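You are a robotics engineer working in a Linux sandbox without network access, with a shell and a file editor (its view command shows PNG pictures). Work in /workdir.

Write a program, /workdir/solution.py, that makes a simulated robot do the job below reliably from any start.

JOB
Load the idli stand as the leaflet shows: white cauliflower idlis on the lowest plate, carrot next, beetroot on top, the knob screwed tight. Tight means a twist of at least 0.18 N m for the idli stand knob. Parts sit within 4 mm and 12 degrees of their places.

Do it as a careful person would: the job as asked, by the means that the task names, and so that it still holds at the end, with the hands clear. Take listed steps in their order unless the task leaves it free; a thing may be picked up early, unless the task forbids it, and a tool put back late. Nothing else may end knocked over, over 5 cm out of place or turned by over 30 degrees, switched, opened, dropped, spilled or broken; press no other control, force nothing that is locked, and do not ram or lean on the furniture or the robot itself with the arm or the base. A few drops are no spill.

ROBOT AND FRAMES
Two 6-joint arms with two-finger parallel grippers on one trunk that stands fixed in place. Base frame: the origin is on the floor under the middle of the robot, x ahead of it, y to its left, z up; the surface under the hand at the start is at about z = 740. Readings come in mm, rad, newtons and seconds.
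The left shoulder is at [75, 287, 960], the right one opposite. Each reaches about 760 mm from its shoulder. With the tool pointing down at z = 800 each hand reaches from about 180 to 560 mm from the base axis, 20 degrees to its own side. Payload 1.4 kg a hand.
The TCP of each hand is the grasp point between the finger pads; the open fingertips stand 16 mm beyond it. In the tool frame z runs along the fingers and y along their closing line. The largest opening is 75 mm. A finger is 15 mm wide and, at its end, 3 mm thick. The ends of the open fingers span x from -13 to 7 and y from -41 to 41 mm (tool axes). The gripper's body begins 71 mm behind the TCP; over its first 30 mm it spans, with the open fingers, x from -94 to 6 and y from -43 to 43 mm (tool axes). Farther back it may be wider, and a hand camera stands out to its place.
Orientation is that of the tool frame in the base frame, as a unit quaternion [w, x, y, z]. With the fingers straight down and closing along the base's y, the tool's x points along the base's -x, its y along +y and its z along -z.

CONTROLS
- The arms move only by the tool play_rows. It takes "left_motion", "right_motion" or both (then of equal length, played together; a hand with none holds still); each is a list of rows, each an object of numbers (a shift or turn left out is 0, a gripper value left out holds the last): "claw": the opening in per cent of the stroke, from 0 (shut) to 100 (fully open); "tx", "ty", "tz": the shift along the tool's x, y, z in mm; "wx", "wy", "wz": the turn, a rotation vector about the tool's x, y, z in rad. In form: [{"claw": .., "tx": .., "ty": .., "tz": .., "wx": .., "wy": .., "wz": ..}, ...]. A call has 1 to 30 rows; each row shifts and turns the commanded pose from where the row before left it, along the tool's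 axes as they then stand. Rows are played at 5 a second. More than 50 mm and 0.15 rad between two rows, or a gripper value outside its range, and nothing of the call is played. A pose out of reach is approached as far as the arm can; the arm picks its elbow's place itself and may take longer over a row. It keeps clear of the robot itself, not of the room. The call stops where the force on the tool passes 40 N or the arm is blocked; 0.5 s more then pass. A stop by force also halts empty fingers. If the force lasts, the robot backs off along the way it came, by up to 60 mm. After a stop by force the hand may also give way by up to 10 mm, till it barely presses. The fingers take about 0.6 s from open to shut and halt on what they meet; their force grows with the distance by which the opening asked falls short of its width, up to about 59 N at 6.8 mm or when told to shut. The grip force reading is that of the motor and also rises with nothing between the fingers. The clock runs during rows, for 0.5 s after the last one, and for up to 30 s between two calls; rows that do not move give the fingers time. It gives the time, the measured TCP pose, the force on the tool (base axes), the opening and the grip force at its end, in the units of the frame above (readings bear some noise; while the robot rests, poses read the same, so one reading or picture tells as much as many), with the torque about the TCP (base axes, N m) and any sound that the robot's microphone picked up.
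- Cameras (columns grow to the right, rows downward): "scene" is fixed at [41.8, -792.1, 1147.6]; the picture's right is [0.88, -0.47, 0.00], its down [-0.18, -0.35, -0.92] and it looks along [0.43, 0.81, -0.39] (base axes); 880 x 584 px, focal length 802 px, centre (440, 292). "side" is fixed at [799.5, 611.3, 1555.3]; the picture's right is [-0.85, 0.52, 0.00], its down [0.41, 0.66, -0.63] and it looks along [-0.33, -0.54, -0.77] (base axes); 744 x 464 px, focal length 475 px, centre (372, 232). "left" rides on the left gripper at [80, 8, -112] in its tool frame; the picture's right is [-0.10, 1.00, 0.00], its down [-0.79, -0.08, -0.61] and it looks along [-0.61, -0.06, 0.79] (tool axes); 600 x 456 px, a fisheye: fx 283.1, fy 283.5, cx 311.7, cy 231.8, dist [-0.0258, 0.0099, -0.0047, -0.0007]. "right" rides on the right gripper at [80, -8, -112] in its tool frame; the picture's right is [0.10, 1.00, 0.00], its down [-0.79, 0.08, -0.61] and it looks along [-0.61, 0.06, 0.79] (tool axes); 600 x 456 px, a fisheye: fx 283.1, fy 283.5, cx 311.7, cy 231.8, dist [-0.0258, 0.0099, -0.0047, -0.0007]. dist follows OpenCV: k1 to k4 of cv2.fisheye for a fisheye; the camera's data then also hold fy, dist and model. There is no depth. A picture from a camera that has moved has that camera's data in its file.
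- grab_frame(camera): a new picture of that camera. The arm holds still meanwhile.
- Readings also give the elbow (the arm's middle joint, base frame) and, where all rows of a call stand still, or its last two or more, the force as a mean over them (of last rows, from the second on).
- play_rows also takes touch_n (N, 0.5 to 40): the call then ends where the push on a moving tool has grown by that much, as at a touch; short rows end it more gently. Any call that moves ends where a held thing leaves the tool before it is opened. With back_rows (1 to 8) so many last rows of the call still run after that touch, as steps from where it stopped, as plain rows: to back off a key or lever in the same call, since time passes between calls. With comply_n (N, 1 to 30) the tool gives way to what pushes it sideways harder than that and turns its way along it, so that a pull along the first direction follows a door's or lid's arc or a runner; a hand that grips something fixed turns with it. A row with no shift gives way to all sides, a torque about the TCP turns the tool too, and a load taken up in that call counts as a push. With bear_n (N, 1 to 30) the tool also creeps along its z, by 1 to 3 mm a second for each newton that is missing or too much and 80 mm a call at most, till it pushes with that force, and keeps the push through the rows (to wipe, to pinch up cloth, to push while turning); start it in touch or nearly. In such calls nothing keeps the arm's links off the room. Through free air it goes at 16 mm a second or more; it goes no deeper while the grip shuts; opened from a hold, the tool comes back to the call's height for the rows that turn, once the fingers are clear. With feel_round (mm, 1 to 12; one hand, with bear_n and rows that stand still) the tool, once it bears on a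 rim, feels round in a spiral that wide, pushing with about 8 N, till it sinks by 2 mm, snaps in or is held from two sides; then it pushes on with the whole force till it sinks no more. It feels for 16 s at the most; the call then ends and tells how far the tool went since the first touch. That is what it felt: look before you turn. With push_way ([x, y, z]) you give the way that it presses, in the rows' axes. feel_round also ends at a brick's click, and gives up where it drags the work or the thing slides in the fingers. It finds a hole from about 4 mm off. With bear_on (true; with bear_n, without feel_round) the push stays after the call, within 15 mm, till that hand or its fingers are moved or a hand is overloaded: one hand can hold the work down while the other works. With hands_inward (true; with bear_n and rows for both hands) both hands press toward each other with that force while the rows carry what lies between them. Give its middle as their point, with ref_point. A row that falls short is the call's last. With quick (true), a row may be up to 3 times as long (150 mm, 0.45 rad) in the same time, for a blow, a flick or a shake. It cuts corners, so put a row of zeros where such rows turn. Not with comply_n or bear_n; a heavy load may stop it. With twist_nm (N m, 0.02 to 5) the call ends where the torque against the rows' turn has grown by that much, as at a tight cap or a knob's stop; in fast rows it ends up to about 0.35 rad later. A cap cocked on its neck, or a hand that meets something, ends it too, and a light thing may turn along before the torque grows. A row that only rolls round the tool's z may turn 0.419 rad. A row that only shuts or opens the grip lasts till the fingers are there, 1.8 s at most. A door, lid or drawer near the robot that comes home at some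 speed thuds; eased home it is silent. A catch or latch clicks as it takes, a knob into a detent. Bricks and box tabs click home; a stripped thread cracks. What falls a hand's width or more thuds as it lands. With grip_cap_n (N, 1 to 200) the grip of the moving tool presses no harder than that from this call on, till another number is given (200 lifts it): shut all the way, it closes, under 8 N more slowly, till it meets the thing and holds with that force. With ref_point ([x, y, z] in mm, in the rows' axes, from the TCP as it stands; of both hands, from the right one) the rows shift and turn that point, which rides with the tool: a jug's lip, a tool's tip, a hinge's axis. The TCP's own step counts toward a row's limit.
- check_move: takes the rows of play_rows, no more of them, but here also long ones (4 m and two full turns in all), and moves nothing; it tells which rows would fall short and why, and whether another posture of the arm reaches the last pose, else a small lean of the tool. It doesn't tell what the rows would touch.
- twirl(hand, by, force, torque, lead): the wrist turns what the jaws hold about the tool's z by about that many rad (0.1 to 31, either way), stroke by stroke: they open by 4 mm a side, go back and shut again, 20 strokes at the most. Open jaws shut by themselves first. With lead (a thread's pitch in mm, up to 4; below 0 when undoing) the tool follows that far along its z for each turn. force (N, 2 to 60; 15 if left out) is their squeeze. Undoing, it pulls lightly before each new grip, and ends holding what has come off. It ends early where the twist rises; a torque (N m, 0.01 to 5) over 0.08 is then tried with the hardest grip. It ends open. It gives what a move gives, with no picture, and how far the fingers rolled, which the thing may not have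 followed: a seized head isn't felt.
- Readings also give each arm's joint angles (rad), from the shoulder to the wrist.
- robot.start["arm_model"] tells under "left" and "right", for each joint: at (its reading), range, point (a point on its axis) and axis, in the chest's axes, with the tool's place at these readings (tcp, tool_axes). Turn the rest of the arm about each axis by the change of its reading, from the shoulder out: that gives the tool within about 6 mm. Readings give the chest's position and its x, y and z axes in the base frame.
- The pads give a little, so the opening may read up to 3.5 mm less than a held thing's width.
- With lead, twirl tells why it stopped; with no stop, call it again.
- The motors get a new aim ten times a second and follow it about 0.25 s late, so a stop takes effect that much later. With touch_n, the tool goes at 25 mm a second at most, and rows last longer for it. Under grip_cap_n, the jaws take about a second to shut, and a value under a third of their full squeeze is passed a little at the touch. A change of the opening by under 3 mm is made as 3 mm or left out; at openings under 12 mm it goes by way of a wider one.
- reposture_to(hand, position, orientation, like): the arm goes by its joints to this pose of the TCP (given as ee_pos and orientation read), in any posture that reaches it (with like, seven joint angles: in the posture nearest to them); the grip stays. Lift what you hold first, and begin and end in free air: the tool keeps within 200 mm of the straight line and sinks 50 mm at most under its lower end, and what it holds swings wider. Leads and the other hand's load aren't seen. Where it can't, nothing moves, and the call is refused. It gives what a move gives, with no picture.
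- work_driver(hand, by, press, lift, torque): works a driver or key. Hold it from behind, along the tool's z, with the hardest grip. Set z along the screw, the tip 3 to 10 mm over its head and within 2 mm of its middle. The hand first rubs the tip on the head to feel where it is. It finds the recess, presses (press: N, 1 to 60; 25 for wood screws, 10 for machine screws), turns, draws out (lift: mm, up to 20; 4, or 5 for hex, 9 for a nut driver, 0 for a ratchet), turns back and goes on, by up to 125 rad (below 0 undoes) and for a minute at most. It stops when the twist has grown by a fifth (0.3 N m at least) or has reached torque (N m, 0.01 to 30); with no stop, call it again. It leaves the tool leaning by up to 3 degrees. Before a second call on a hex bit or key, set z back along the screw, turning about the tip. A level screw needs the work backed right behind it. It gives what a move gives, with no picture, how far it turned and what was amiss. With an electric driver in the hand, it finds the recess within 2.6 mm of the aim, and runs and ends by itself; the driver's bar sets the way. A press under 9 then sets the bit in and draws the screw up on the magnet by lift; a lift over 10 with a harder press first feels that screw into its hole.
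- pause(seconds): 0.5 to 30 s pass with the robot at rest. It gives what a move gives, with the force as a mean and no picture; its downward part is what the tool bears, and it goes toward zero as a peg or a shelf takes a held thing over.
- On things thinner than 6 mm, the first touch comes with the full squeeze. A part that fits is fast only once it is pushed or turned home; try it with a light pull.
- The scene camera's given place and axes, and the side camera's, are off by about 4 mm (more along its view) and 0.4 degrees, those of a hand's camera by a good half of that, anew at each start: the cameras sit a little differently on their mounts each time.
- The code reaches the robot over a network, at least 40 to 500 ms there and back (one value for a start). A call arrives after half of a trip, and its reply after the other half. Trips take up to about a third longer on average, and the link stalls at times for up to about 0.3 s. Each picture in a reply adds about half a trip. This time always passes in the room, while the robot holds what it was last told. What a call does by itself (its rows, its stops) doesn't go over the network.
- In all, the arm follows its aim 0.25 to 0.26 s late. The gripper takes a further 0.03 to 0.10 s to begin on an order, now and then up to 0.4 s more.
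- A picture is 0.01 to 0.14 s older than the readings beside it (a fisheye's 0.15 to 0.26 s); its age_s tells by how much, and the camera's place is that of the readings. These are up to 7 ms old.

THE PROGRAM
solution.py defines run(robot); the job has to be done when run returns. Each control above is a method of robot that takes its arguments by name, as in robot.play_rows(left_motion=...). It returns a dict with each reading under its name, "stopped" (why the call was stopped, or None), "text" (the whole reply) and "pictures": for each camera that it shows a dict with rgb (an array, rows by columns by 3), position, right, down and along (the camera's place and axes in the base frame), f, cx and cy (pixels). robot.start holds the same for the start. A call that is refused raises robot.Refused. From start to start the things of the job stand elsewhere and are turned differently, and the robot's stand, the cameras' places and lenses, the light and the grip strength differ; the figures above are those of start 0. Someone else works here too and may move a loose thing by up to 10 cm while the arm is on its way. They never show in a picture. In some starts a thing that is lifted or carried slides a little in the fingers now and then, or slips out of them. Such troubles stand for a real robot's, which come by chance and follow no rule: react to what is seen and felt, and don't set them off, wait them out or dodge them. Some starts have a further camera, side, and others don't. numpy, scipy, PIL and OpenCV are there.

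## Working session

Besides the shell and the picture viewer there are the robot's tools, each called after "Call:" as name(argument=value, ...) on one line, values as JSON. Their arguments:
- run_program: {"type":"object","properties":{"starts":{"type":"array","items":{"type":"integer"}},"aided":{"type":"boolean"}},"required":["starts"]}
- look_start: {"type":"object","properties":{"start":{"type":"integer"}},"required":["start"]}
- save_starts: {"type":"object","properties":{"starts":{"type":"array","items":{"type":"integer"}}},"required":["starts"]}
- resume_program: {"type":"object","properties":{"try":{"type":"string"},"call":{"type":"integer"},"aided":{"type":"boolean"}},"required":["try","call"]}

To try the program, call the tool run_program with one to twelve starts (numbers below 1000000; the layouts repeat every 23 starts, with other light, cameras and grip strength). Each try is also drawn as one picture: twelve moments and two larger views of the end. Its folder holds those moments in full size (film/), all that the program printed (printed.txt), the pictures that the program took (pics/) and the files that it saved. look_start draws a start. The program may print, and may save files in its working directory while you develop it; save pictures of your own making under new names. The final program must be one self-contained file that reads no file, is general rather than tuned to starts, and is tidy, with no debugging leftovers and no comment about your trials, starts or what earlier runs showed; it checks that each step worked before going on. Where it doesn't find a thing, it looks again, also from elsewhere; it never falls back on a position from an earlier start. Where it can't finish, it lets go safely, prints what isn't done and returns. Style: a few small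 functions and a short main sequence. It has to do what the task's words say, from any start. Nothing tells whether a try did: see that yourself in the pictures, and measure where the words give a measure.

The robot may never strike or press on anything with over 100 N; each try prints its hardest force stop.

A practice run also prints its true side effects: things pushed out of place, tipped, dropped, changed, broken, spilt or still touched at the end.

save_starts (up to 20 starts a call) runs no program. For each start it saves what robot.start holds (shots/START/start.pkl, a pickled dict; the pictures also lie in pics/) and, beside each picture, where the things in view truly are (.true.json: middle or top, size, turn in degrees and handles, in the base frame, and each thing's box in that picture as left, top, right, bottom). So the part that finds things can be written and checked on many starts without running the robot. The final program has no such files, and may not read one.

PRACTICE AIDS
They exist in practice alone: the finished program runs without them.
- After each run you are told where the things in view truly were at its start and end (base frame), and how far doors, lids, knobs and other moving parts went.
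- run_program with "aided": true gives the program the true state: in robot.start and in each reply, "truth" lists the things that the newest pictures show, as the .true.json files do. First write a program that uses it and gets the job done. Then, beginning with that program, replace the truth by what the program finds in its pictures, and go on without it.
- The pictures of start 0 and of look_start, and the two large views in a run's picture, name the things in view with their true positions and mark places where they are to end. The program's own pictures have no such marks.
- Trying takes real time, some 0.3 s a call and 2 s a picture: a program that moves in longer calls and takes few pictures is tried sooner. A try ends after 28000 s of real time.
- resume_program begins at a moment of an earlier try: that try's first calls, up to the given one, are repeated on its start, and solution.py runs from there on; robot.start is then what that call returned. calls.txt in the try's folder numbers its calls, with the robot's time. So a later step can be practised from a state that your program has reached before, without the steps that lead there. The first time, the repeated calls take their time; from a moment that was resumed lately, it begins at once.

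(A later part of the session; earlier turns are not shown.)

```bash
cd /workdir && cat src/g_hold.py
```

```text
# ---------------------------------------------------------------- taking and setting down

# How each kind is handled: height of the pads, height of the approach above that, opening to come with,
# least and greatest width when held, squeeze (N), weight (N).
Handling = namedtuple('Handling', 'height hover opening least most squeeze weight')
HANDLING = {'spacer': Handling(751.5, 55, 40, 19, 23.5, 200, 0.3), 'plate': Handling(764.5, 55, 42, 19, 23.5, 200, 1.5),
            'idli': Handling(759.5, 55, 64, 45, 55, 4, 0.3), 'knob': Handling(764, 55, 50, 29, 36, 200, 0.3),
            'foot': Handling(865, 70, 40, 6, 8.6, 200, 4.4)}
Grip = namedtuple('Grip', 'arm heading lean end')  # end: the heading at the goal
HEADINGS = np.arange(36) * 10 * DEG


class Load:
    """What a hand holds: its middle c, from the pads, and its axes, both in the tool's axes."""

    def __init__(self, arm, thing, yaw):
        p, R = arm.pose()
        self.name, self.kind, self.width, self.origin = thing.name, thing.kind, arm.gap, (thing.c, yaw)
        self.c, self.axes = (thing.c - p) @ R * [1, 0, 1], R.T @ rot(2, yaw)

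    def hull(self):
        """Points around the load."""
        radius, height, _ = SHAPES[self.kind]
        rims = [(radius + 3) * ring(16) + UP * (z - height) for z in (TABLE, min(TOPS[self.kind], height + 14))]
        return self.c + np.concatenate(rims) @ self.axes.T

    def pose_for(self, c, yaw):
        """The hand's pose that has the load level at c."""
        R = rot(2, yaw) @ self.axes.T
        return c - R @ self.c, R

    def measure(self, view, p, R):
        """See how a spacer or a plate now sits in the fingers of a hand at this pose."""
        c, axes = p + R @ self.c, R @ self.axes
        if self.kind == 'spacer':
            shift, score = view.locate([c + radius * ring(40) @ axes.T for radius in (11.1, 6.9)], 6)
            dev.log('   held', shift @ R, score)  #dev
            self.c = self.c + (score > 0.55) * shift @ R * [1, 0, 1]
        elif self.kind == 'plate':
            ahead, across = np.cross(R[:, 1], UP), R[:, 1]
            guesses = grid([8, 10, 0.3, 0.3], (9, 7, 13, 15)) @ block_diag([ahead, UP], [across, UP])
            if pose := view.plate_pose(c, axes, guesses, np.array([3, 3, 3, 0.05, 0.05, 0.05])):
                self.c, self.axes = (pose[0] - p) @ R, R.T @ pose[1]


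def grip_points(thing, c):
    """Where the pads hold the thing when its middle is at c, and where they hover above that."""
    how = HANDLING[thing.kind]
    p = c + UP * (how.height - SHAPES[thing.kind][1])
    return p, p + how.hover * UP


def costs(arm, thing, points, lean):
    """The awkwardness of having the pads at these points with the thing, for each heading."""
    balls, cylinders = hand_balls(HANDLING[thing.kind].opening), obstacles(arm, thing)
    return np.array([awkwardness(arm, points, tool(heading, lean), balls, cylinders) for heading in HEADINGS])


def choose_grip(arms, thing, goals, leans, askew=None):
    """The easiest grip to bring a thing's middle through the goals, or None.

    askew(heading, end), if given, has to be zero but for quarter turns."""
    start, end = np.meshgrid(HEADINGS, HEADINGS, indexing='ij')
    penalty = 0.1 * abs(wrap(start - end)) + sum(10 * (QUARTER / 2 - abs(wrap(start - h, QUARTER))) for h in thing.failed_headings)
    if askew:
        penalty[abs(wrap(askew(start, end), QUARTER)) > 5.01 * DEG] = np.inf
    best, least = None, np.inf
    for rank, lean in enumerate(np.array(leans) * DEG):
        for arm in arms:
            total = penalty + 0.3 * rank + costs(arm, thing, grip_points(thing, thing.c), lean)[:, None]
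            if total.min() + 1.5 < least:
                total += costs(arm, thing, [grip_points(thing, c)[0] for c in goals], lean)
                if total.min() < least:
                    best, least = Grip(arm, start.flat[total.argmin()], lean, end.flat[total.argmin()]), total.min()
    dev.log(' grip', thing.name, thing.c, best and (best[0].name, np.array(best[1:]) / DEG), least)  #dev
    return best


def hover(arms, thing, grip):
    """Look at a thing from just above where it is to be taken."""
    arm, was = grip.arm, thing.c
    park(arms, arm)
    arm.grip(HANDLING[thing.kind].opening)
    travel(arm, grip_points(thing, thing.c)[1], tool(grip.heading, grip.lean))
    view = arm.look()
    if thing.last_seen != arm.world.looks or apart(thing.c, was) > 8:
        thing.sightings = 1
        raise Trouble(f'the {thing.kind} is not where it was')
    if thing.kind == 'plate':
        thing.yaw = view.plate_yaw(thing.sighting.c)
        if thing.yaw is None:
            thing.failed_headings.append(grip.heading)
            raise Trouble('the steam holes of a plate do not show')


def take(thing, grip):
    """Go down on a thing, grip it and lift it. Returns its yaw at the grip's goal."""
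    arm, how, R = grip.arm, HANDLING[thing.kind], tool(grip.heading, grip.lean)
    p, above = grip_points(thing, thing.c)
    arm.line(p, R)
    arm.settle(p, R, 1.5)
    arm.grip(0, how.squeeze)
    dev.log(' gripped', thing.name, arm.gap, arm.pose()[0] - p)  #dev
    if not how.least <= arm.gap <= how.most:
        thing.failed_headings.append(grip.heading)
        arm.world.loosen(thing, 3)
        raise Trouble(f'the fingers did not close squarely on the {thing.kind}')
    yaw = grip.heading if thing.yaw is None else thing.yaw
    arm.held, arm.weight = Load(arm, thing, yaw), how.weight
    arm.world.things.remove(thing)
    arm.line(above, R)
    arm.look()
    return yaw + grip.end - grip.heading


def let_go(arm):
    """Take the weight off the arm, open the fingers and draw back."""
    how, arm.held, arm.weight = HANDLING[arm.held.kind], None, 0.0
    arm.follow([arm.q])
    arm.grip(how.opening, how.squeeze)
    rise(arm)


def rise(arm):
    """Go straight up from the table or the stand, and off the rod if the hand is at it."""
    p, R = arm.pose()
    rods = [t for t in [arm.world.stand, *arm.world.loose('foot')] if t and apart(t.c, p) < 25]
    top = ROD_TOP + (45 if arm.held else 25) if rods else min(p[2] + 50, ROD_TOP + 25)
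    if top > p[2]:
        arm.line(np.r_[p[:2], top], R)


def set_down(arm, place, yaw):
    """Put the load on the table."""
    load, world = arm.held, arm.world
    c = np.r_[place[:2], SHAPES[load.kind][1]]
    p, R = load.pose_for(c, yaw)
    travel(arm, p + 55 * UP, R)
    arm.look()
    if any(apart(t.c, c) < SHAPES[t.kind][0] + SHAPES[load.kind][0] for t in world.loose(*PARTS)):
        raise Trouble(f'something lies where the {load.kind} was to go')
    p, R = load.pose_for(c, yaw)
    arm.line(p + 6 * UP, R)
    arm.settle(p + 6 * UP, R, 3, 3)
    arm.line(p - 2 * UP, R)
    p, R = arm.pose()
    thing = world.add(load.name, np.r_[(p + R @ load.c)[:2], c[2]], (4, 4, 0.5))
    thing.sightings = 2
    let_go(arm)
    arm.look()
    if thing.last_seen != world.looks:
        raise Trouble(f'the {load.kind} is not where it was put')
    return thing


# ---------------------------------------------------------------- room on the table

def short(value, least):
    return np.maximum(least - value, 0)


def cheapest(cost):
    if not np.isfinite(cost.min()):
        raise Trouble('there is no room on the table')
    return CELLS[np.unravel_index(cost.argmin(), cost.shape)]


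def choose_site(world):
    """A place for the stand that both hands reach well."""
    reach = np.sort([distances(shoulder(side)) for side in (1, -1)], 0)
    cost = np.where(world.room() < 68, np.inf, short(400, reach[0]) + short(460, reach[1]) + short(CELLS[..., 0], 310))
    for t in world.loose('plate', *COLOURS):
        cost += 0.3 * short(distances(t.c), 185) + np.where(distances(t.c) < 71 + SHAPES[t.kind][0], np.inf, 0)
    for t in world.loose('spacer', 'knob'):
        cost += 8 * (distances(t.c) < 145)
    return cheapest(cost)


def shift(arms, thing, users):
    """Move a part to a free place away from the stand's site that one of the users reaches well."""
    world, radius = arms[0].world, SHAPES[thing.kind][0]
    reach = np.min([distances(shoulder(arm.side)) for arm in users], 0)
    others = [distances(t.c) - SHAPES[t.kind][0] for t in world.things if t is not thing]
    room, away = np.min([world.room(), *others], 0) - radius, distances(world.site) - radius
    cost = 4 * short(room, 34) + 3 * short(away, 155) + 2 * short(440, reach) + short(CELLS[..., 0], 280) + short(reach, 250)
    cost = np.where((room < 12) | (away < 90) | (distances(thing.c) < 30), np.inf, cost + 0.05 * distances(thing.c))
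    for _ in range(8):
        c = np.r_[cheapest(cost)[:2], thing.c[2]]
        if grip := choose_grip(arms, thing, [c, c + 55 * UP], (0, -15, -30, -40, -48)):
            hover(arms, thing, grip)
            return set_down(grip.arm, c, take(thing, grip))
        cost[distances(c) < 70] = np.inf
    raise Trouble(f'the {thing.kind} is out of reach')


def clear_site(arms, radius):
    """Move the small parts off the stand's site."""
    world = arms[0].world
    for thing in world.loose('spacer', 'knob'):
        if thing in world.things and apart(thing.c, world.site) < radius:
            shift(arms, thing, [knob_arm(arms)] if thing.kind == 'knob' else arms)


def knob_arm(arms):
    """The arm that is nearer to the stand: only that one can turn the knob upright."""
    return min(arms, key=lambda arm: apart(shoulder(arm.side), arm.world.site))


def fetch(arms, users, name, goals, leans):
    """Have one of the users take a part so that its middle can be brought through the goals.

    A part that lies awkwardly is moved first. Returns the arm and the part's yaw at the goals."""
    world = arms[0].world
    for _ in range(3):
        if not world.loose(name):
            raise Trouble(f'there is no {name} to be seen')
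        for thing in world.loose(name):
            grip = choose_grip(users, thing, goals, leans)
            if grip and name == 'plate':
                hover(arms, thing, grip)
                grip = choose_grip(users, thing, goals, leans, lambda start, end: thing.yaw + end - start - world.rod_yaw)
            if grip:
                hover(arms, thing, grip)
                return grip.arm, take(thing, grip)
        shift(arms, world.loose(name)[0], users)
    raise Trouble(f'no {name} can be brought to the stand')
```

```bash
cd /workdir && cat src/h_job.py; cat dev/dev.py dev/build.py
```

```text
# ---------------------------------------------------------------- finding the parts

# Places of the left hand from which the table is looked over: x, y, z, heading and lean in degrees.
OUTLOOKS = [(380, 300, 970, 180, -10), (400, 250, 950, -100, 20), (350, 120, 965, -115, 12), (350, 40, 970, 170, -12),
            (470, 110, 965, 165, -25), (490, 330, 930, 180, -20), (330, 340, 890, 100, 20), (300, 380, 890, -100, 20)]
FAR_OUTLOOKS = [(530, 400, 900, 180, -25), (480, 450, 900, 120, 0), (550, 250, 940, 180, -30), (520, 300, 900, -120, 0),
                (540, 100, 960, 130, -20), (400, 480, 900, 180, 0), (260, 160, 960, 100, 0)]


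def look_from(arms, arm, outlook):
    """Take a picture from one of the outlooks, mirrored for the right hand."""
    x, y, z, heading, lean = outlook
    q = within_reach(arm, np.array([x, y * arm.side, z], float), tool(heading * arm.side * DEG, lean * DEG))
    if q is not None:
        park(arms, arm)
        travel(arm, *arm.pose(q))
        arm.look()


def survey(arms):
    """Look the table over with both hands, which also shows the errors of their readings."""
    for arm in arms:
        arm.look()
        arm.jump(arm.solve(PARKED * [1, arm.side, 1], tool(np.pi, -0.15)))
    for arm in arms:
        for outlook in OUTLOOKS:
            look_from(arms, arm, outlook)


def search(arms):
    """Look from place after place, beginning where a hand is, until no part is missing."""
    world = arms[0].world
    for arm in sorted(arms, key=lambda a: -apart(a.pose()[0], PARKED * [1, a.side, 1])):
        here = arm.pose()[0] * [1, arm.side, 1]
        for outlook in sorted(OUTLOOKS + FAR_OUTLOOKS, key=lambda o: apart(o, here)):
            if not world.missing():
                return
            dev.log(' missing', dict(world.missing()))  #dev
            look_from(arms, arm, outlook)
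            if any(t.sightings == 1 and t.last_seen == world.looks and t.name in world.missing() for t in world.things):
                look_from(arms, arm, np.add(outlook, (-15, 15, 10, 0, 0)))


# ---------------------------------------------------------------- the steps

def place_stand(arms, name):
    """Carry the stand to where both hands reach it. Gripping its square rod tells how that is turned."""
    world = arms[0].world
    if world.site is None:
        world.site = choose_site(world)
    dev.log('site', world.site, [apart(world.site, shoulder(side)) for side in (1, -1)])  #dev
    clear_site(arms, 85)
    if not world.loose(name):
        raise Trouble('the stand is not to be seen')
    stand, yaw = world.loose(name)[0], bearing(world.site, shoulder(-1))
    c = np.r_[world.site[:2], stand.c[2]]
    grip = choose_grip(arms, stand, grip_free(c), (-35, -45, -55, -25), lambda start, end: end - yaw)
    if not grip:
        raise Trouble('the stand is out of reach')
    hover(arms, stand, grip)
    world.rod_yaw = take(stand, grip)
    world.stand = set_down(grip.arm, c, world.rod_yaw)


def grip_free(c):
    return [c, c + 70 * UP]


def on_rod(world, kind, z):
    """The middle of a part on the rod's line whose underside is at z."""
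    return np.r_[world.stand.c[:2], z + SHAPES[kind][1] - TABLE]


def lower(arm, z, yaw, aside=0):
    """Move the load along the rod until its underside is at z; tells how far above that it stays."""
    p, R = arm.held.pose_for(on_rod(arm.world, arm.held.kind, z) + aside, yaw)
    arm.line(p, R)
    dev.log(' lower', z, arm.pose()[0] - p, arm.gap)  #dev
    return arm.pose()[0][2] - p[2]


def find_stud(arm, yaw, depth):
    """Set the load's hole on the stud, trying around if need be, until it goes down by depth."""
    world, load = arm.world, arm.held
    travel(arm, *load.pose_for(on_rod(world, load.kind, ROD_TOP + 22), yaw))
    arm.look()
    for aside in np.r_[np.zeros((2, 3)), 2.5 * ring(6), 5 * ring(8)]:
        lower(arm, ROD_TOP + 7, yaw, aside)
        arm.look()
        arm.settle(*load.pose_for(on_rod(world, load.kind, ROD_TOP + 7) + aside, yaw), 0.7, 2.5)
        if lower(arm, ROD_TOP - 13, yaw, aside) < 13 - depth:
            return
        world.loosen(world.stand, 0.5)
    raise Trouble(f'the {load.kind} does not go onto the rod')


def thread_on(arms, name):
    """Put a spacer or a plate over the rod and lower it onto the stack."""
    world = arms[0].world
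    if name == 'plate':
        clear_site(arms, 140)
    lowest = max(world.seat, 790 - (HANDLING[name].height - TABLE))  # any lower, the rod meets the hand's camera
    goals = [on_rod(world, name, z) for z in (ROD_TOP + 22, lowest)]
    arm, yaw = fetch(arms, arms, name, goals, (20, 25, 15, 5, -10, -25))
    if name == 'plate':
        yaw += wrap(world.rod_yaw - yaw, QUARTER)
    find_stud(arm, yaw, 7)
    for wiggle in np.array([0, 6, -6, 13, -13, 22, -22, 33, -33, 45]) * DEG:
        if lower(arm, max(ROD_TOP - 32, lowest), yaw + wiggle) < 6:
            break
        lower(arm, ROD_TOP - 10, yaw + wiggle)
    else:
        raise Trouble(f'the {name} does not pass onto the square of the rod')
    if lower(arm, lowest, yaw + wiggle) > 5:
        raise Trouble(f'the {name} sticks on the rod')
    let_go(arm)
    world.loosen(world.stand, 1.5)
    if name == 'plate':
        if world.stand in world.things:
            world.things.remove(world.stand)
        world.stand, world.filled = world.add(name, on_rod(world, name, world.seat), (2, 2, 3)), []
    world.seat += STACKED[name]
    view = arm.look()
    if name == 'plate':
        note_plate(world, view)
        dev.log(' plate at', world.stand.c, world.stand.last_seen == world.looks, world.rod_yaw / DEG % 90)  #dev


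def note_plate(world, view):
    """Take the stand's yaw from its top plate, if that shows."""
    yaw = view.plate_yaw(world.stand.c)
    if yaw is not None:
        world.rod_yaw += wrap(yaw - world.rod_yaw, QUARTER)
    return yaw is not None


def serve(arms, name):
    """Put an idli into an empty cup of the top plate, and set it right if it does not sit in the middle."""
    world = arms[0].world
    cup = min({0, 1, 2, 3} - set(world.filled))
    c = world.cup(cup)
    arm, yaw = fetch(arms, arms, name, [c + 3 * UP, c + 35 * UP, np.r_[c[:2], ROD_TOP + 20]], (0, -10, 10, -20, -30))
    origin = arm.held.origin
    for limit in (2.5, 2.5, 3, 3.5):
        travel(arm, *arm.held.pose_for(world.cup(cup) + 35 * UP, yaw))
        note_plate(world, arm.look())
        p, R = arm.held.pose_for(world.cup(cup), yaw)
        arm.line(p + 5 * UP, R)
        arm.settle(p + 3 * UP, R)
        let_go(arm)
        view = arm.look()
        shift, score = view.locate([view.outline('idli', world.cup(cup))], 9)
        dev.log(' in cup', shift, score)  #dev
        if score > 0.5 and np.linalg.norm(shift) < limit:
            world.filled.append(cup)
            return
        take(world.add(name, world.cup(cup) + shift + UP), Grip(arm, yaw, np.arcsin(R[2, 0]), yaw))
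        arm.held.origin = origin
    raise Trouble('the idli does not sit in its cup')


def wind(arm, z, start, end, press):
    """Turn the upright hand about the rod from one heading to another while it presses down (N)."""
    arm.weight, p = -press, np.r_[arm.world.stand.c[:2], z]
    arm.follow([arm.solve(p, tool(h)) for h in np.linspace(start, end, int(abs(end - start) / 0.125) + 2)[1:]], 15 if press > 5 else 40)


def screw_knob(arms, name):
    """Set the knob on the stud and screw it down, half a turn to each grip, until it is tight."""
    world, arm = arms[0].world, knob_arm(arms)
    middle = bearing(world.stand.c, shoulder(arm.side))
    fetch(arms, [arm], name, [on_rod(world, name, ROD_TOP + 22), on_rod(world, name, world.seat)], (0,))
    first, last, z = middle + QUARTER, middle - QUARTER, world.seat + HANDLING[name].height - TABLE + 2
    find_stud(arm, first, 4)
    wind(arm, arm.pose()[0][2], first, last, 4)
    arm.weight = 0.0
    dev.log(' pull', lower(arm, ROD_TOP + 6, last))  #dev
    lower(arm, ROD_TOP - 8, last)
    arm.held, heading, press, idle = None, last, 2, []
    for _ in range(150):
        if heading < last + 0.01:
            wind(arm, z, heading, heading, 0)
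            arm.grip(HANDLING[name].opening)
            wind(arm, z, heading, first, 0)
            arm.settle(np.r_[world.stand.c[:2], z], tool(first))
            arm.grip(0)
            heading = first
            wind(arm, z, heading, heading, press)
        step, yaw = min(45 * DEG if press < 5 else 9 * DEG, heading - last), world.rod_yaw
        wind(arm, z, heading, heading - step, press)
        heading, twist = heading - step, arm.twist - np.median(idle or [0.06])
        world.loosen(world.stand, 0.5)
        note_plate(world, arm.look())
        spun = yaw - world.rod_yaw
        dev.log(' wind', (heading - middle) / DEG, 'press', press, 'twist', arm.twist, twist, 'spun', wrap(spun, QUARTER) / DEG, arm.gap, arm.pose()[0] - np.r_[world.stand.c[:2], z])  #dev
        if press > 5 and twist > 0.33:
            break
        if press < 5 and (abs(spun) > 4 * DEG or twist > 0.2):
            press = 20
            wind(arm, z, heading, heading, press)
        elif press < 5:
            idle.append(arm.twist)
    else:
        raise Trouble('the knob does not come tight')
    wind(arm, z, heading, heading + 0.03, 0)
    arm.play_rows([arm.q, arm.q])
    arm.grip(HANDLING[name].opening)
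    arm.line(arm.pose()[0] + 35 * UP, arm.pose()[1])
    arm.look()


STEPS = {'foot': place_stand, 'spacer': thread_on, 'plate': thread_on, 'knob': screw_knob, **dict.fromkeys(COLOURS, serve)}


def free_hands(arms):
    """Put back what a hand still holds, and draw an empty hand back from its work."""
    for arm in arms:
        if arm.held:
            rise(arm)
            set_down(arm, *arm.held.origin)
        elif arm.pose()[0][2] < ROD_TOP + 20:
            arm.weight = 0.0
            arm.grip(max(arm.gap + 10, 40))
            rise(arm)
            arm.look()


def add_part(arms, name):
    """Do one step of the leaflet; after trouble, put things in order and begin it again."""
    for attempt in range(8):
        try:
            if attempt:
                free_hands(arms)
            if attempt or name == PARTS[0]:
                search(arms)
            return STEPS[name](arms, name)
        except Trouble as trouble:
            print(f'{name}: {trouble}')
            dev.log('TROUBLE', name, trouble); dev.truth()  #dev
    raise Trouble(f'the {name} could not be put in its place')


def run(robot):
    robot = dev.Tape(robot)  #dev
    world = World()
    arms = [Arm(robot, name, world) for name in ('left', 'right')]
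    try:
        survey(arms)
        dev.keep(arms)  #dev
        while world.todo:
            add_part(arms, world.todo[0])
            world.todo.pop(0)
            dev.done(world)  #dev
        park(arms)
    except (Trouble, robot.Refused) as trouble:
        print(f'Stopped: {trouble}. Not done: {", ".join(world.todo)}')
        dev.log('GIVEN UP', trouble)  #dev
        free_hands(arms)
        park(arms)
import pickle,os,time,json,traceback,numpy as np,cv2
np.set_printoptions(precision=1,suppress=True,linewidth=220)
F=None; G=None; RB=None; SHOW=None
def fmt(a):
    if isinstance(a,(float,np.floating)): return '%.2f'%a
    if isinstance(a,(list,tuple)): return '['+' '.join(map(fmt,a))+']'
    return str(a)
def log(*a):
    s=f'{RB.n if RB else 0:4d} '+' '.join(map(fmt,a))
    if F: F.write(s+'\n'); F.flush()
    else: print(s)
def looked(arm,v):
    W=arm.world
    log('  look',W.looks,arm.name,arm.pose()[0],''.join(t.kind[0] if t.sightings>1 else t.kind[0].upper() for t,s in v.pairs),len(W.things),'local',W.x[arm.slot[6:12]]*1e3)
    if SHOW: SHOW(arm,v)
    if G:
        pickle.dump(dict(n=RB.n-1,arm=arm.name,t=v.t,R=v.R,gap=arm.gap,mount=arm.camera_on_hand(W.x[arm.slot]),hull=arm.held.hull() if arm.held else None,pose=arm.pose(),q=arm.q,e=W.x[:54],play=arm.play,weight=arm.weight,hand=arm.mount,raw=[(s.name,s.kind,(s.c-s.t)@s.R,s.R.T@s.cov@s.R,s.quality,s.seen) for s in getattr(v,'raw',[])],
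            things=[(t.name,t.kind,t.c,t.last_seen==W.looks,t.sightings) for t in W.things],stand=W.stand and W.stand.c,yaw=W.rod_yaw,site=W.site,back=W.back),G); G.flush()
def draw(v,W):
    m=v.lens['rgb'].copy()
    for t in W.things:
        if np.hypot(*(t.c-v.t)[:2])>3*(v.t[2]-740): continue
        cv2.polylines(m,[np.int32(v.project(v.outline(t.kind,t.c))*16)],True,(255,0,0) if t.last_seen==W.looks else (0,0,255),1,cv2.LINE_AA,4)
    return m
def light(r):
    r=dict(r)
    if 'pictures' in r: r['pictures']={c:dict(p,rgb=cv2.imencode('.png',p['rgb'])[1]) for c,p in r['pictures'].items()}
    return r
def load(run,name='calls'):
    out=[]
    with open(run+'/'+name+'.pkl','rb') as f:
        while True:
            try: out.append(pickle.load(f))
            except EOFError: return out
class End(BaseException): pass
class Tape:
    """Logs the robot's calls; can first replay the calls of an earlier run."""
    def __init__(s,robot,replay=None,upto=10**9,write=True):
        global F,G,RB; RB=s
        s.robot,s.n,s.old,s.upto,s.f=robot,0,load(replay) if replay else [],upto,None
        s.Refused=robot.Refused if robot else type('Refused',(Exception,),{})
        if write: F=open('log.txt','w'); s.f=open('calls.pkl','wb'); G=open('looks.pkl','wb')
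        s.start=s.next('start',{})
    def next(s,name,kw):
        if s.n<len(s.old) and s.n<=s.upto:
            e=s.old[s.n]
            if e['name']!=name: raise End(f'replay diverged at {s.n}: {name} for {e["name"]}')
            r=dict(e['r'])
            if 'pictures' in r: r['pictures']={c:dict(p,rgb=cv2.imdecode(p['rgb'],1)) for c,p in r['pictures'].items()}
        elif s.robot is None: raise End('end of tape')
        else:
            r=s.robot.start if name=='start' else getattr(s.robot,name)(**kw)
            e=dict(name=name,kw=kw,r=light(r),dir=os.getcwd(),k=s.n)
        if s.f: pickle.dump(e,s.f); s.f.flush()
        if r.get('stopped'): log('STOPPED',r['stopped'])
        ex=[l for l in r.get('text','').split('\n') if l and not l.startswith(('left_','right_','chest','t:')) and 'joints allow' not in l]
        if ex and name not in('start','grab_frame'): log('TEXT',name,ex)
        if r.get('truth'): s.truth=r['truth']['things'] if isinstance(r['truth'],dict) else r['truth']
        s.t=r.get('t',s.__dict__.get('t',0)); s.n+=1; return r
    def __getattr__(s,name):
        if name.startswith('_') or name=='truth': raise AttributeError(name)
        return lambda **kw:s.next(name,kw)
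def things(): return getattr(RB,'__dict__',{}).get('truth') or []
def truth():
    if things(): log('TRUE',[(t['name'].replace('small ','').replace('idli','').strip()[:5],np.array(t['centre']),int(t['yaw']),int(t['tilt'])) for t in things()])
def done(W):
    log('DONE',len(W.todo),'left; t',RB.t)
def keep(arms):
    W=arms[0].world
    log('MAP',[(t.name,t.c[:2],t.sightings) for t in W.things],'missing',dict(W.missing()))
    if F: pickle.dump(dict(x=W.x,P=W.P,bare=W.bare,back=W.back,things=[(t.name,t.c,t.sightings) for t in W.things]),open('map.pkl','wb'))
import glob,re,sys
def build(): return ''.join(open(f).read() for f in sorted(glob.glob('/workdir/src/[a-z]_*.py')))
if __name__=='__main__':
    s=build(); d=s.replace('import cv2\n','import cv2\nimport dev\n',1); open('/workdir/dev/core.py','w').write(d)
    if sys.argv[1:2]==['dev']:
        if len(sys.argv)>2: d=d.replace('dev.Tape(robot)',f'dev.Tape(robot,"/workdir/runs/{sys.argv[2]}",{sys.argv[3]})')
        open('/workdir/solution.py','w').write("import os,sys; os.environ['OMP_NUM_THREADS']=os.environ['OPENBLAS_NUM_THREADS']='1'; sys.path.insert(0,'/workdir/dev')\n"+d)
    if sys.argv[1:2]==['final']:
        open('/workdir/solution.py','w').write(''.join(l for l in s.splitlines(True) if not l.rstrip().endswith('#dev')))
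```

```bash
cd /workdir && ls runs runs/013_start0 | head -60; grep -v "look\|settle" runs/013_start0/log.txt | cut -c1-200 | head -150
```

```text
runs:
003_start0
004_start0
004_start1
004_start2
005_start0
006_start0
007_start0
007_start20
008_start0
008_start1
009_start0
010_start0
011_start0
012_start0
013_start0
013_start1
013_start10
013_start11
013_start2
013_start3
013_start4
013_start5
013_start6
013_start7
013_start8
013_start9

runs/013_start0:
calls.pkl
calls.txt
film
film.png
log.txt
looks.pkl
map.pkl
pics
printed.txt
solution.py
   4    pruned spacer [349.1 -65.9 755. ] 1 True
   4    pruned spacer [ 236.  -206.7  755. ] 1 True
   4    pruned spacer [349.1 -65.9 755. ] 1 True
   5   travel left [380. 300. 970.] spare 77.11 1 ends 102.11
   7   travel left [400. 250. 950.] spare 136.91 1 ends 162.67
   9   travel left [350. 120. 965.] spare 99.21 1 ends 124.21
  11   travel left [350.  40. 970.] spare 86.45 1 ends 123.38
  13   travel left [470. 110. 965.] spare 38.95 1 ends 68.33
  15   travel left [490. 330. 930.] spare 40.06 1 ends 65.06
  17   travel left [330. 340. 890.] spare 76.89 1 ends 101.89
  19   travel left [300. 380. 890.] spare 45.71 1 ends 71.89
  21   travel left [280. 420. 980.] spare 43.26 1 ends 73.39
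  23   travel right [ 380. -300.  970.] spare 78.95 1 ends 103.95
  25   travel right [ 400. -250.  950.] spare 136.79 1 ends 163.78
  27   travel right [ 350. -120.  965.] spare 102.03 1 ends 127.03
  29   travel right [350. -40. 970.] spare 97.51 1 ends 124.72
  31   travel right [ 470. -110.  965.] spare 56.91 1 ends 92.72
  33   travel right [ 490. -330.  930.] spare 69.51 1 ends 94.51
  35   travel right [ 330. -340.  890.] spare 76.89 1 ends 101.89
  37   travel right [ 300. -380.  890.] spare 45.62 1 ends 71.89
  39 MAP [[plate [319.7 226.8] 8] [plate [410.4 386.7] 8] [foot [473.7  15.4] 14] [beetroot [ 333.1 -302.7] 7] [carrot [ 406.8 -300.9] 9] [carrot [ 331.2 -227.9] 9] [white [ 405.1 -225.9] 9] [beetroot
  39 site [312.  32. 740.] [367.87 416.81]
  39  grip spacer [276.7  23.1 755. ] [left [230.   0. 230.]] 3.93
  39   travel right [ 280. -420.  980.] spare 41.90 1 ends 71.61
  42   travel left [276.7  23.1 806.5] spare 10.41 1 ends 35.41
  46  gripped spacer 20.50 [-1.3  0.4 -0.1]
  48    held [-1.1  0.3  0. ] 0.88
  48   travel left [455.  118.8 806.4] spare 11.74 2 ends 36.74
  50    held [-0.1  0.5 -0. ] 0.89
  56  grip knob [355.8  16.  764.8] [left [110.   0. 110.]] 3.10
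  57   travel left [355.8  16.  819.8] spare 10.81 3 ends 38.91
  64  gripped knob 31.90 [ 0.4 -0.7 -0.9]
  66   travel left [280.3 419.2 818.1] spare 32.13 3 ends 57.13
  74  grip spacer [274.6 -24.1 754.9] [right [220.   0. 220.]] 3.94
  74   travel left [280. 420. 980.] spare 11.54 1 ends 36.54
  77   travel right [274.6 -24.1 806.4] spare 3.00 1 ends 22.71
  82  gripped spacer 20.90 [-0.7 -1.1  0.4]
  84    held [ 0.3  0.5 -0. ] 0.91
  84   travel right [ 383.3 -476.6  806.9] spare 2.27 2 ends 24.49
  86    held [ 0.1 -0.   0. ] 0.82
  92  grip foot [474.8  16.8 742.4] [right [230. -35. 230.]] 3.10
  93   travel right [474.8  16.8 934.9] spare 3.00 4 ends 19.56
  97  gripped foot 10.60 [ 0.5  1.  -0.8]
  97 TROUBLE foot the fingers did not close squarely on the foot
  97 TRUE [[stand [483.  14. 826.] -86 0] [space [ 238. -206.  748.] -54 0] [plate [329. 225. 754.] -91 0] [cauli [ 339. -155.  757.] -99 0] [cauli [ 415. -228.  757.] 6 0] [cauli [ 419. -378.  757.] 
 100 site [312.  32. 740.] [367.87 416.81]
 100  grip foot [474.5  17.3 742.4] [right [190. -35. 230.]] 4.04
 101   travel right [474.5  17.3 934.9] spare 3.00 4 ends 18.36
 105  gripped foot 8.00 [-0.4  0.1  1.4]
 107   travel right [311.6  31.9 921.4] spare 22.59 1 ends 47.59
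 115 DONE 20 left; t 162.20
 115  grip spacer [346.9 -63.  754.7] [left [ 20.  25. 240.]] 5.44
 115   travel right [ 280. -420.  980.] spare 3.00 4 ends 19.11
 118   travel left [346.9 -63.  806.2] spare 4.64 3 ends 29.64
 124  gripped spacer 21.70 [-0.4  0.  -2.1]
 126    held [-0.7  0.1 -0.3] 0.72
 126   travel left [312.7  34.9 942.4] spare 3.00 5 ends 23.23
 129    held [-0.7  1.  -0.3] 0.61
 130  lower 918.00 [-0.3  0.5 -2. ] 21.70
 131    held [0.1 1.  0.1] 0.61
 137  lower 898.00 [ 0.1 -0.8 -0.3] 21.70
 138  lower 879.00 [ 0.4  0.2 -1.9] 21.70
 139  lower 778.50 [-0.4  0.3 -1.5] 21.70
 143 DONE 19 left; t 204.60
 143  grip plate [321.3 227.9 753.9] [left [240.  25. 240.]] 4.48
 144   travel left [321.3 227.9 819.4] spare 1.92 3 ends 20.77
 146    holes 14 0.26 [ 0.4 -0.4  0. ] [-0.   0.2 -1.1]
 146  grip plate [321.3 227.9 753.9] [left [280.  25. 240.]] 4.54
 147   travel left [321.3 227.9 819.4] spare 18.30 1 ends 44.03
 149    holes 24 0.27 [-1.  -0.7 -0.3] [-0.1 -0.  -1.1]
 151  gripped plate 21.30 [-1.6 -0.2 -0.3]
 153    holes 18 0.33 [-0.2  0.1 -1.3] [-0.1  0.3  0.1]
 153   travel left [313.1  35.  958.5] spare 5.83 4 ends 39.27
 155    holes 18 0.32 [-0.  -0.  -0.1] [-0.1  0.   0. ]
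 156  lower 918.00 [-0.4  0.2 -4.7] 21.30
 157    holes 18 0.32 [-0.  0. -0.] [ 0.  -0.1  0. ]
 163  lower 898.00 [-1.1  0.4 -0.4] 21.30
 164  lower 879.00 [-0.4  0.1 -0.8] 21.30
 165  lower 766.00 [ 0.1 -0.2  0.6] 21.30
 169    holes 23 0.25 [ 0.1  0.1 -0. ] [  0.1  -0.  -39.8]
 169  plate at [312.6  34.9 779.6] True 50.25
 169 DONE 18 left; t 235.10
 169  grip white [ 330.7 -151.3  757.5] [right [310.   0. 130.]] 5.49
 169   travel left [280. 420. 980.] spare 3.00 1 ends 21.86
 172   travel right [ 330.7 -151.3  814.6] spare 11.96 1 ends 36.96
 177  gripped white 48.60 [2.2 0.9 1.1]
 179   travel right [316.6 -12.8 821.8] spare 3.00 1 ends 10.97
 181    holes 15 0.32 [ 0.1 -0.  -0.3] [ -0.   -0.  -39.7]
 189  in cup [ 0.3 -0.4  0. ] 0.70
 189 DONE 17 left; t 264.50
 189  grip white [ 406.  -224.5  757.4] [right [180. -10. 220.]] 6.87
 190   travel right [ 406.  -224.5  814.5] spare 3.00 1 ends 24.95
 195  gripped white 49.80 [ 0.4  0.4 -0.9]
 197   travel right [361.4  39.7 819.6] spare 0.40 1 ends 10.75
 199    holes 15 0.30 [-0.  -0.5 -0.2] [  0.    0.3 -39.9]
 205  in cup [ 1.9 -1.2  0. ] 0.73
 205 DONE 16 left; t 283.00
 205  grip white [ 481.6 -297.9  757.2] [right [230. -10. 230.]] 6.98
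 206   travel right [ 481.6 -297.9  814.3] spare 2.92 1 ends 12.14
 210  gripped white 48.30 [-1.5  0.1 -2.3]
 212   travel right [307.9  82.6 818.2] spare -7.11 5 ends 7.02
 214    holes 14 0.35 [ 0.3 -1.1 -0.2] [  0.6   1.2 -40. ]
 221  in cup [0.2 0.8 0. ] 0.72
 221 DONE 15 left; t 304.70
 221  grip white [ 409.8 -374.5  757.3] [right [150. -10. 320.]] 7.09
 222   travel right [ 409.8 -374.5  814.4] spare 3.00 3 ends 6.36
 226  gripped white 49.40 [-1.5 -1.  -1.4]
 228   travel right [265.   30.3 818.9] spare -1.87 5 ends 6.50
 231    holes 13 0.32 [ 0.3 -0.3 -0.6] [  0.1   0.1 -40.5]
 236  in cup [-1.3  1.4  0. ] 0.75
 236 DONE 14 left; t 329.10
 236  grip spacer [455.6 120.1 755. ] [left [240.  20. 230.]] 5.73
 236   travel right [ 280. -420.  980.] spare 3.00 4 ends 7.64
 239   travel left [455.6 120.1 806.5] spare 18.04 1 ends 43.04
 243  gripped spacer 21.30 [-1.6  1.5 -2.8]
 245    held [ 1.  -0.7  0.3] 0.75
 245   travel left [313.7  36.2 941.7] spare 3.00 4 ends 22.90
 247    held [0.4 0.8 0.1] 0.63
 248  lower 918.00 [ 1.   0.3 -1.1] 21.30
 249    held [-0.   0.9 -0. ] 0.63
 252  lower 898.00 [-0.8 -0.2 -0.6] 21.30
 253  lower 879.00 [-0.5  0.3 -0.3] 20.90
 254  lower 794.00 [ 0.3 -0.2  0.9] 20.90
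 258 DONE 13 left; t 358.60
 258  grip plate [514.5 233.4 753.5] [left [260.  20. 240.]] 3.97
 259   travel left [514.5 233.4 819. ] spare 3.00 4 ends 19.35
 261    holes 12 0.25 [-0.8  1.9 -0.4] [ 0.   0.  34.1]
 261  grip plate [514.6 233.3 753.5] [left [270.  20.  20.]] 4.16
 262   travel left [514.6 233.3 819. ] spare 18.60 1 ends 43.61
 264    holes 12 0.30 [-0.1 -0.  -0.3] [-0.1 -0.  34. ]
 266  gripped plate 21.30 [-1.1  0.8 -1.4]
 268    holes 13 0.29 [ 0.   1.8 -0.8] [0.3 0.4 0.2]
 268   travel left [313.5  35.3 956.9] spare 12.73 5 ends 37.73
 271    holes 13 0.31 [-0.  -0.1  0.2] [ 0.1  0.2 -0.1]
 272  lower 918.00 [ 0.1  0.5 -2.6] 21.30
 273    holes 13 0.30 [-0.  -0.1  0.1] [ 0.2  0.  -0. ]
 276  lower 898.00 [ 0.9 -1.9 -0.5] 21.30
 277  lower 879.00 [ 0.6 -0.3 -1.3] 21.30
 278  lower 810.00 [-0.1 -0.6  0.8] 21.30
 282    holes 12 0.24 [ 0.1  0.1 -0. ] [ -0.   -0.  -40.5]
 282  plate at [312.6  35.2 823.8] True 49.53
 282 DONE 12 left; t 392.10
 282  grip carrot [ 478.1 -148.1  757.6] [right [230.   0. 120.]] 5.21
 282   travel left [280. 420. 980.] spare 0.80 1 ends 21.51
 285   travel right [ 478.1 -148.1  814.7] spare 12.00 1 ends 37.00
 289  gripped carrot 51.30 [-1.9 -0.2 -3.1]
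 291   travel right [315.7 -12.  861.8] spare 3.00 2 ends 10.35
 293    holes 16 0.31 [-0.2 -0.1 -0.3] [  0.2   0.  -40.3]
 298  in cup [0.2 0.4 0. ] 0.91
 298 DONE 11 left; t 417.40
```

View /workdir/start0/pics/000_scene.png

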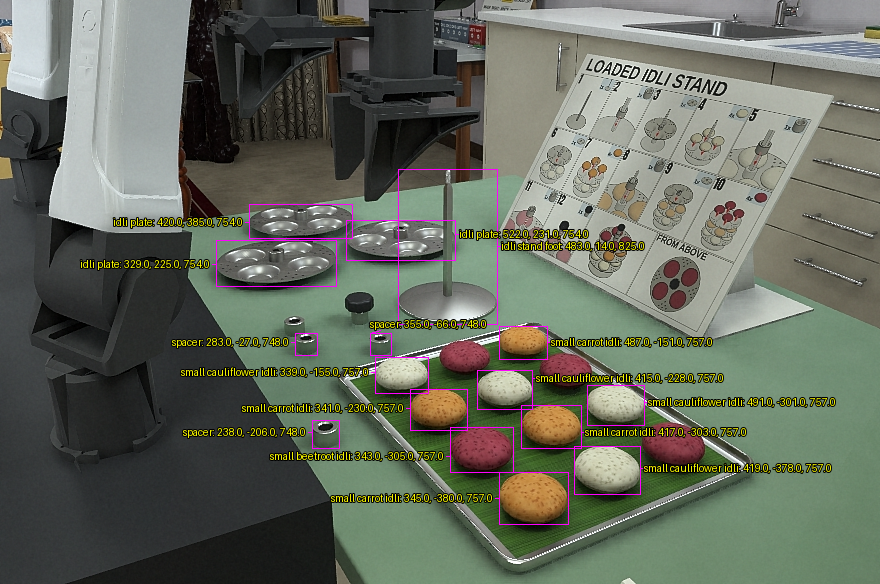

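```bash
cd /workdir && for s in 0 5 8 9; do echo == $s; grep -E " wind| pull|lower 898|site" runs/013_start$s/log.txt | tail -n 95 | grep -E "wind|pull|site" | awk '{ if ($2=="wind") printf "%s:%s/p%s/t%s/s%s ", $1,$3,$5,$7,$10; else print $0 }'; echo; done
```

```text
== 0
569:-45.00/p2/t0.07/s-0.01 571:-90.00/p2/t0.09/s0.08 580:45.00/p2/t0.05/s0.35 582:0.00/p2/t0.02/s0.01 584:-45.00/p2/t0.07/s-0.44 586:-90.00/p2/t0.07/s0.15 595:45.00/p2/t0.05/s0.53 597:0.00/p2/t0.10/s-0.16 599:-45.00/p2/t0.05/s-0.16 601:-90.00/p2/t0.09/s0.01 614:45.00/p2/t0.10/s0.24 616:0.00/p2/t0.05/s0.55 618:-45.00/p2/t0.07/s0.69 620:-90.00/p2/t0.07/s0.00 633:45.00/p2/t0.08/s7.59 636:36.00/p20/t0.06/s-0.18 638:27.00/p20/t0.00/s-0.02 640:18.00/p20/t0.05/s0.10 642:9.00/p20/t0.05/s-0.01 644:0.00/p20/t0.08/s0.01 646:-9.00/p20/t0.06/s0.20 648:-18.00/p20/t0.07/s-0.17 650:-27.00/p20/t0.07/s-0.00 652:-36.00/p20/t0.09/s0.03 654:-45.00/p20/t0.12/s0.03 656:-54.00/p20/t0.05/s0.09 658:-63.00/p20/t0.07/s-0.09 660:-72.00/p20/t0.11/s0.14 662:-81.00/p20/t0.07/s0.10 664:-90.00/p20/t0.04/s0.09 677:81.00/p20/t0.07/s-0.12 679:72.00/p20/t0.04/s-0.08 681:63.00/p20/t0.07/s0.04 683:54.00/p20/t0.05/s0.10 685:45.00/p20/t0.06/s0.02 687:36.00/p20/t0.04/s-0.23 689:27.00/p20/t0.05/s0.13 691:18.00/p20/t0.07/s0.07 693:9.00/p20/t0.06/s-0.03 695:0.00/p20/t0.04/s-0.06 697:-9.00/p20/t0.07/s0.07 699:-18.00/p20/t0.12/s-0.02 701:-27.00/p20/t0.08/s-0.01 703:-36.00/p20/t0.07/s-0.00 705:-45.00/p20/t0.07/s0.01 707:-54.00/p20/t0.07/s-0.08 709:-63.00/p20/t0.09/s0.07 711:-72.00/p20/t0.09/s-0.06 713:-81.00/p20/t0.10/s0.09 715:-90.00/p20/t0.09/s0.02 728:81.00/p20/t0.00/s0.14 730:72.00/p20/t0.06/s0.21 732:63.00/p20/t0.03/s-0.02 734:54.00/p20/t0.08/s-0.02 736:45.00/p20/t0.07/s0.01 738:36.00/p20/t0.08/s-0.13 740:27.00/p20/t0.06/s-0.07 742:18.00/p20/t0.07/s0.08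 744:9.00/p20/t0.07/s-0.05 746:0.00/p20/t0.10/s0.16 748:-9.00/p20/t0.07/s-0.18 750:-18.00/p20/t0.07/s-0.14 752:-27.00/p20/t0.04/s0.18 754:-36.00/p20/t0.06/s-0.17 756:-45.00/p20/t0.06/s0.06 758:-54.00/p20/t0.11/s0.17 760:-63.00/p20/t0.05/s-0.07 762:-72.00/p20/t0.11/s0.01 764:-81.00/p20/t0.06/s0.07 766:-90.00/p20/t0.08/s0.08 779:81.00/p20/t0.04/s0.17 781:72.00/p20/t0.03/s0.10 783:63.00/p20/t0.05/s-0.09 785:54.00/p20/t0.09/s-0.09 787:45.00/p20/t0.08/s0.08 789:36.00/p20/t0.03/s-0.11 791:27.00/p20/t0.03/s0.11 793:18.00/p20/t0.12/s0.00 795:9.00/p20/t0.07/s-0.14 797:0.00/p20/t0.05/s0.07 799:-9.00/p20/t0.09/s-0.05 801:-18.00/p20/t0.06/s-0.06 803:-27.00/p20/t0.06/s0.08 805:-36.00/p20/t0.10/s0.06 807:-45.00/p20/t0.12/s0.22 809:-54.00/p20/t0.07/s0.16 811:-63.00/p20/t0.07/s0.26 813:-72.00/p20/t0.10/s0.42 815:-81.00/p20/t0.15/s0.44 817:-90.00/p20/t0.18/s-0.00 830:81.00/p20/t0.18/s0.80 832:72.00/p20/t0.22/s0.23 834:63.00/p20/t0.31/s0.21 836:54.00/p20/t0.39/s0.86 838:45.00/p20/t0.43/s2.85 
== 5
  39 site [356.  32. 740.] [399.30 444.79]
 485  pull -12.68
494:45.00/p2/t0.06/s-0.05 496:0.00/p2/t0.05/s0.09 498:-45.00/p2/t0.08/s0.02 500:-90.00/p2/t0.06/s0.02 507:45.00/p2/t0.02/s-0.05 509:0.00/p2/t0.05/s0.09 511:-45.00/p2/t0.07/s0.04 513:-90.00/p2/t0.07/s-0.20 521:45.00/p2/t0.05/s0.14 523:0.00/p2/t0.06/s0.02 525:-45.00/p2/t0.06/s0.08 527:-90.00/p2/t0.04/s0.02 540:45.00/p2/t0.06/s0.01 542:0.00/p2/t0.05/s0.09 544:-45.00/p2/t0.06/s0.01 546:-90.00/p2/t0.03/s-0.03 554:45.00/p2/t0.09/s0.09 556:0.00/p2/t0.08/s-0.08 558:-45.00/p2/t0.04/s0.11 560:-90.00/p2/t0.05/s-0.18 567:45.00/p2/t0.03/s0.11 569:0.00/p2/t0.07/s0.04 571:-45.00/p2/t0.01/s-0.02 573:-90.00/p2/t0.00/s-0.02 580:45.00/p2/t0.02/s0.00 582:0.00/p2/t0.05/s0.16 584:-45.00/p2/t0.02/s-0.11 586:-90.00/p2/t0.09/s-0.04 593:45.00/p2/t0.05/s0.00 595:0.00/p2/t0.11/s0.03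 597:-45.00/p2/t0.11/s-0.09 599:-90.00/p2/t0.09/s0.10 606:45.00/p2/t0.01/s-0.01 608:0.00/p2/t0.06/s0.00 610:-45.00/p2/t0.08/s-0.20 612:-90.00/p2/t0.05/s0.36 619:45.00/p2/t0.05/s-0.11 621:0.00/p2/t0.05/s0.03 623:-45.00/p2/t0.07/s-0.03 625:-90.00/p2/t0.06/s-0.07 634:45.00/p2/t0.06/s0.05 636:0.00/p2/t0.01/s0.12 638:-45.00/p2/t0.06/s0.20 640:-90.00/p2/t0.25/s0.43 648:45.00/p2/t0.23/s42.53 651:36.00/p20/t0.27/s0.33 653:27.00/p20/t0.42/s0.16 
== 8
  39 site [312.  84. 740.] [331.90 459.30]
 498  pull -11.49
506:45.00/p2/t0.08/s-1.60 508:0.00/p2/t0.08/s-0.04 510:-45.00/p2/t0.06/s-0.11 512:-90.00/p2/t0.07/s0.07 520:45.00/p2/t0.06/s0.21 522:0.00/p2/t0.10/s0.02 524:-45.00/p2/t0.04/s-0.03 526:-90.00/p2/t0.04/s-0.10 533:45.00/p2/t0.07/s0.10 535:0.00/p2/t0.06/s0.04 537:-45.00/p2/t0.06/s-0.02 539:-90.00/p2/t0.06/s-0.02 546:45.00/p2/t0.06/s0.13 548:0.00/p2/t0.08/s0.01 550:-45.00/p2/t0.08/s-0.11 552:-90.00/p2/t0.04/s0.02 559:45.00/p2/t0.06/s0.06 561:0.00/p2/t0.08/s-0.08 563:-45.00/p2/t0.02/s0.14 565:-90.00/p2/t0.07/s-0.17 573:45.00/p2/t0.03/s0.11 575:0.00/p2/t0.08/s0.06 577:-45.00/p2/t0.03/s-0.01 579:-90.00/p2/t0.00/s-0.04 592:45.00/p2/t0.11/s0.12 594:0.00/p2/t0.07/s0.07 596:-45.00/p2/t0.07/s-0.03 598:-90.00/p2/t0.09/s0.06 606:45.00/p2/t0.06/s0.04 608:0.00/p2/t0.05/s-0.04 610:-45.00/p2/t0.08/s-0.04 612:-90.00/p2/t0.03/s-0.07 625:45.00/p2/t0.07/s0.11 627:0.00/p2/t0.05/s0.03 629:-45.00/p2/t0.04/s-0.06 631:-90.00/p2/t0.03/s0.00 644:45.00/p2/t0.06/s-0.00 646:0.00/p2/t0.04/s-0.04 648:-45.00/p2/t0.01/s0.04 650:-90.00/p2/t0.04/s0.01 663:45.00/p2/t0.05/s0.09 665:0.00/p2/t0.11/s-0.03 667:-45.00/p2/t0.08/s0.10 669:-90.00/p2/t0.13/s0.60 682:45.00/p2/t0.23/s19.20 685:36.00/p20/t0.40/s0.30 
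== 9
  39 site [312.   0. 740.] [391.80 391.80]
 102 site [312.   0. 740.] [391.80 391.80]
 517  pull -11.78
528:45.00/p2/t0.05/s2.37 530:0.00/p2/t0.05/s0.06 532:-45.00/p2/t-0.01/s-0.10 534:-90.00/p2/t0.00/s0.14 542:45.00/p2/t0.06/s-0.24 544:0.00/p2/t0.07/s0.20 546:-45.00/p2/t0.07/s-0.21 548:-90.00/p2/t0.05/s0.25 556:45.00/p2/t0.07/s-0.08 558:0.00/p2/t0.07/s-0.01 560:-45.00/p2/t0.12/s0.03 562:-90.00/p2/t0.09/s-0.12 571:45.00/p2/t0.05/s0.13 573:0.00/p2/t0.05/s-0.01 575:-45.00/p2/t0.03/s-0.06 577:-90.00/p2/t0.11/s0.09 587:45.00/p2/t0.05/s0.05 589:0.00/p2/t0.08/s-0.08 591:-45.00/p2/t0.01/s-0.07 593:-90.00/p2/t0.00/s-0.06 606:45.00/p2/t0.05/s0.18 608:0.00/p2/t0.05/s0.02 610:-45.00/p2/t0.08/s-0.15 612:-90.00/p2/t0.03/s0.18 625:45.00/p2/t0.04/s0.03 627:0.00/p2/t0.05/s0.07 629:-45.00/p2/t0.10/s-0.28 631:-90.00/p2/t0.07/s0.34 644:45.00/p2/t0.02/s-0.04 646:0.00/p2/t0.05/s0.04 648:-45.00/p2/t0.00/s-0.06 650:-90.00/p2/t0.10/s0.13 658:45.00/p2/t0.01/s-0.02 660:0.00/p2/t0.00/s0.04 662:-45.00/p2/t0.03/s-0.12 664:-90.00/p2/t-0.01/s0.04 677:45.00/p2/t0.01/s0.10 679:0.00/p2/t0.04/s-0.03 681:-45.00/p2/t0.04/s-0.06 683:-90.00/p2/t0.03/s0.12 696:45.00/p2/t0.03/s-0.05 698:0.00/p2/t0.12/s0.15 700:-45.00/p2/t0.08/s0.07 702:-90.00/p2/t0.13/s0.37 713:45.00/p2/t0.28/s28.05 716:36.00/p20/t0.36/s0.27 718:27.00/p20/t0.45/s0.15 
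```

```bash
cd /workdir && cat dev/show.py; cat tmp/cuperr.py; ls tmp | head -100
```

```text
"""show.py RUN n1 n2 a-b ...: the pictures of these calls with the map drawn in."""
import os; os.environ['OMP_NUM_THREADS']=os.environ['OPENBLAS_NUM_THREADS']='1'
import sys; sys.path.insert(0,'/workdir/dev')
import dev; from core import *; from sheet import sheet
_c={}
def data(run):
    if run not in _c: _c.clear(); _c[run]=dev.load(run),{l['n']:l for l in dev.load(run,'looks')}
    return _c[run]
def picture(run,n):
    L,K=data(run); e=L[n]; p=dict(e['r']['pictures'][e['kw']['camera']]); p['rgb']=cv2.imdecode(p['rgb'],1); return p
def view(run,n):
    L,K=data(run); l=K[n]; t,R=l['mount']
    v=View(picture(run,n),(t+PAD,R),l['gap'],None if l['hull'] is None else l['hull']+PAD); v.t,v.R=l['t'],l['R']; return v,l
def drawn(run,n):
    L,K=data(run)
    if n not in K: return picture(run,n)['rgb']
    v,l=view(run,n); m=v.lens['rgb'].copy()
    for name,kind,c,seen,k in l['things']:
        if apart(c,v.t)<3*(v.t[2]-740) and kind in SHAPES:
            P=v.project(v.outline(kind,c))
            for p in P[::2]: cv2.circle(m,tuple(np.int32(p*16)),10,(255,0,0) if seen else (0,0,255),-1,cv2.LINE_AA,4)
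    return m
def numbers(run,args):
    L,K=data(run); out=[]
    for a in args:
        a,b=map(int,(a.split('-')*2)[:2]); out+=[n for n in range(a,min(b+1,len(L))) if L[n]['name']=='grab_frame']
    return out
if __name__=='__main__':
    ims=[];lab=[];args=sys.argv[1:]
    while args:
        run='/workdir/runs/'+args.pop(0); ns=[]
        while args and '_' not in args[0]: ns.append(args.pop(0))
        for n in numbers(run,ns): ims.append(drawn(run,n)); lab.append(run.split('start')[1]+':'+str(n))
    cols=1 if len(ims)==1 else 2 if len(ims)<=4 else 3 if len(ims)<=9 else 4
    sheet(ims,'/workdir/tmp/a.png',cols,lab,(600,456) if cols<4 else (450,342))
import sys; sys.path.insert(0,'/workdir/tmp')
from ba import *
L=dev.load('/workdir/runs/'+sys.argv[1]); prev=None
for n,e in enumerate(L):
    tr=e['r'].get('truth'); tr=tr['things'] if isinstance(tr,dict) else tr
    if not tr: continue
    P=[t for t in tr if 'plate' in t['name'] and t['centre'][2]>770 and t['tilt']<3]; out=[]
    for t in tr:
        if 'small' in t['name'] and P:
            p=min(P,key=lambda p:abs(p['centre'][2]+4-t['centre'][2])); cups=np.array(p['centre'])+CUPS@rot(2,p['yaw']*DEG).T
            d=cups-t['centre']; d=d[np.linalg.norm(d,axis=1).argmin()]
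            if np.linalg.norm(d)<12: out.append((round(np.linalg.norm(d),1),round(min(t['tilt'],180-t['tilt']))))
    s=(' '.join(f'{a}/{b}' for a,b in out),[np.r_[p['centre'][:2],p['yaw']].round().tolist() for p in P[:1]])
    if out and s!=prev and int(sys.argv[2])<=n<=int(sys.argv[3]): print(n,e['name'],*s)
    prev=s
a.png
b.png
ba.py
ba2.py
ba3.py
ba4.py
ba_a.pkl
ba_b.pkl
ba_lin.pkl
core_v1.py
cuperr.py
dump.py
hovers.pkl
hovers.py
leaf.png
maperr.py
o1
o1.txt
o2
o2.txt
relook.py
s1.py
s2.py
s3.py
scenes.png
sol009.py
sol010.py
sol011.py
src_v1
src_v2
t.py
t_crop.py
t_cup.py
t_held.py
t_hov.py
views0.pkl
wrist.py
```

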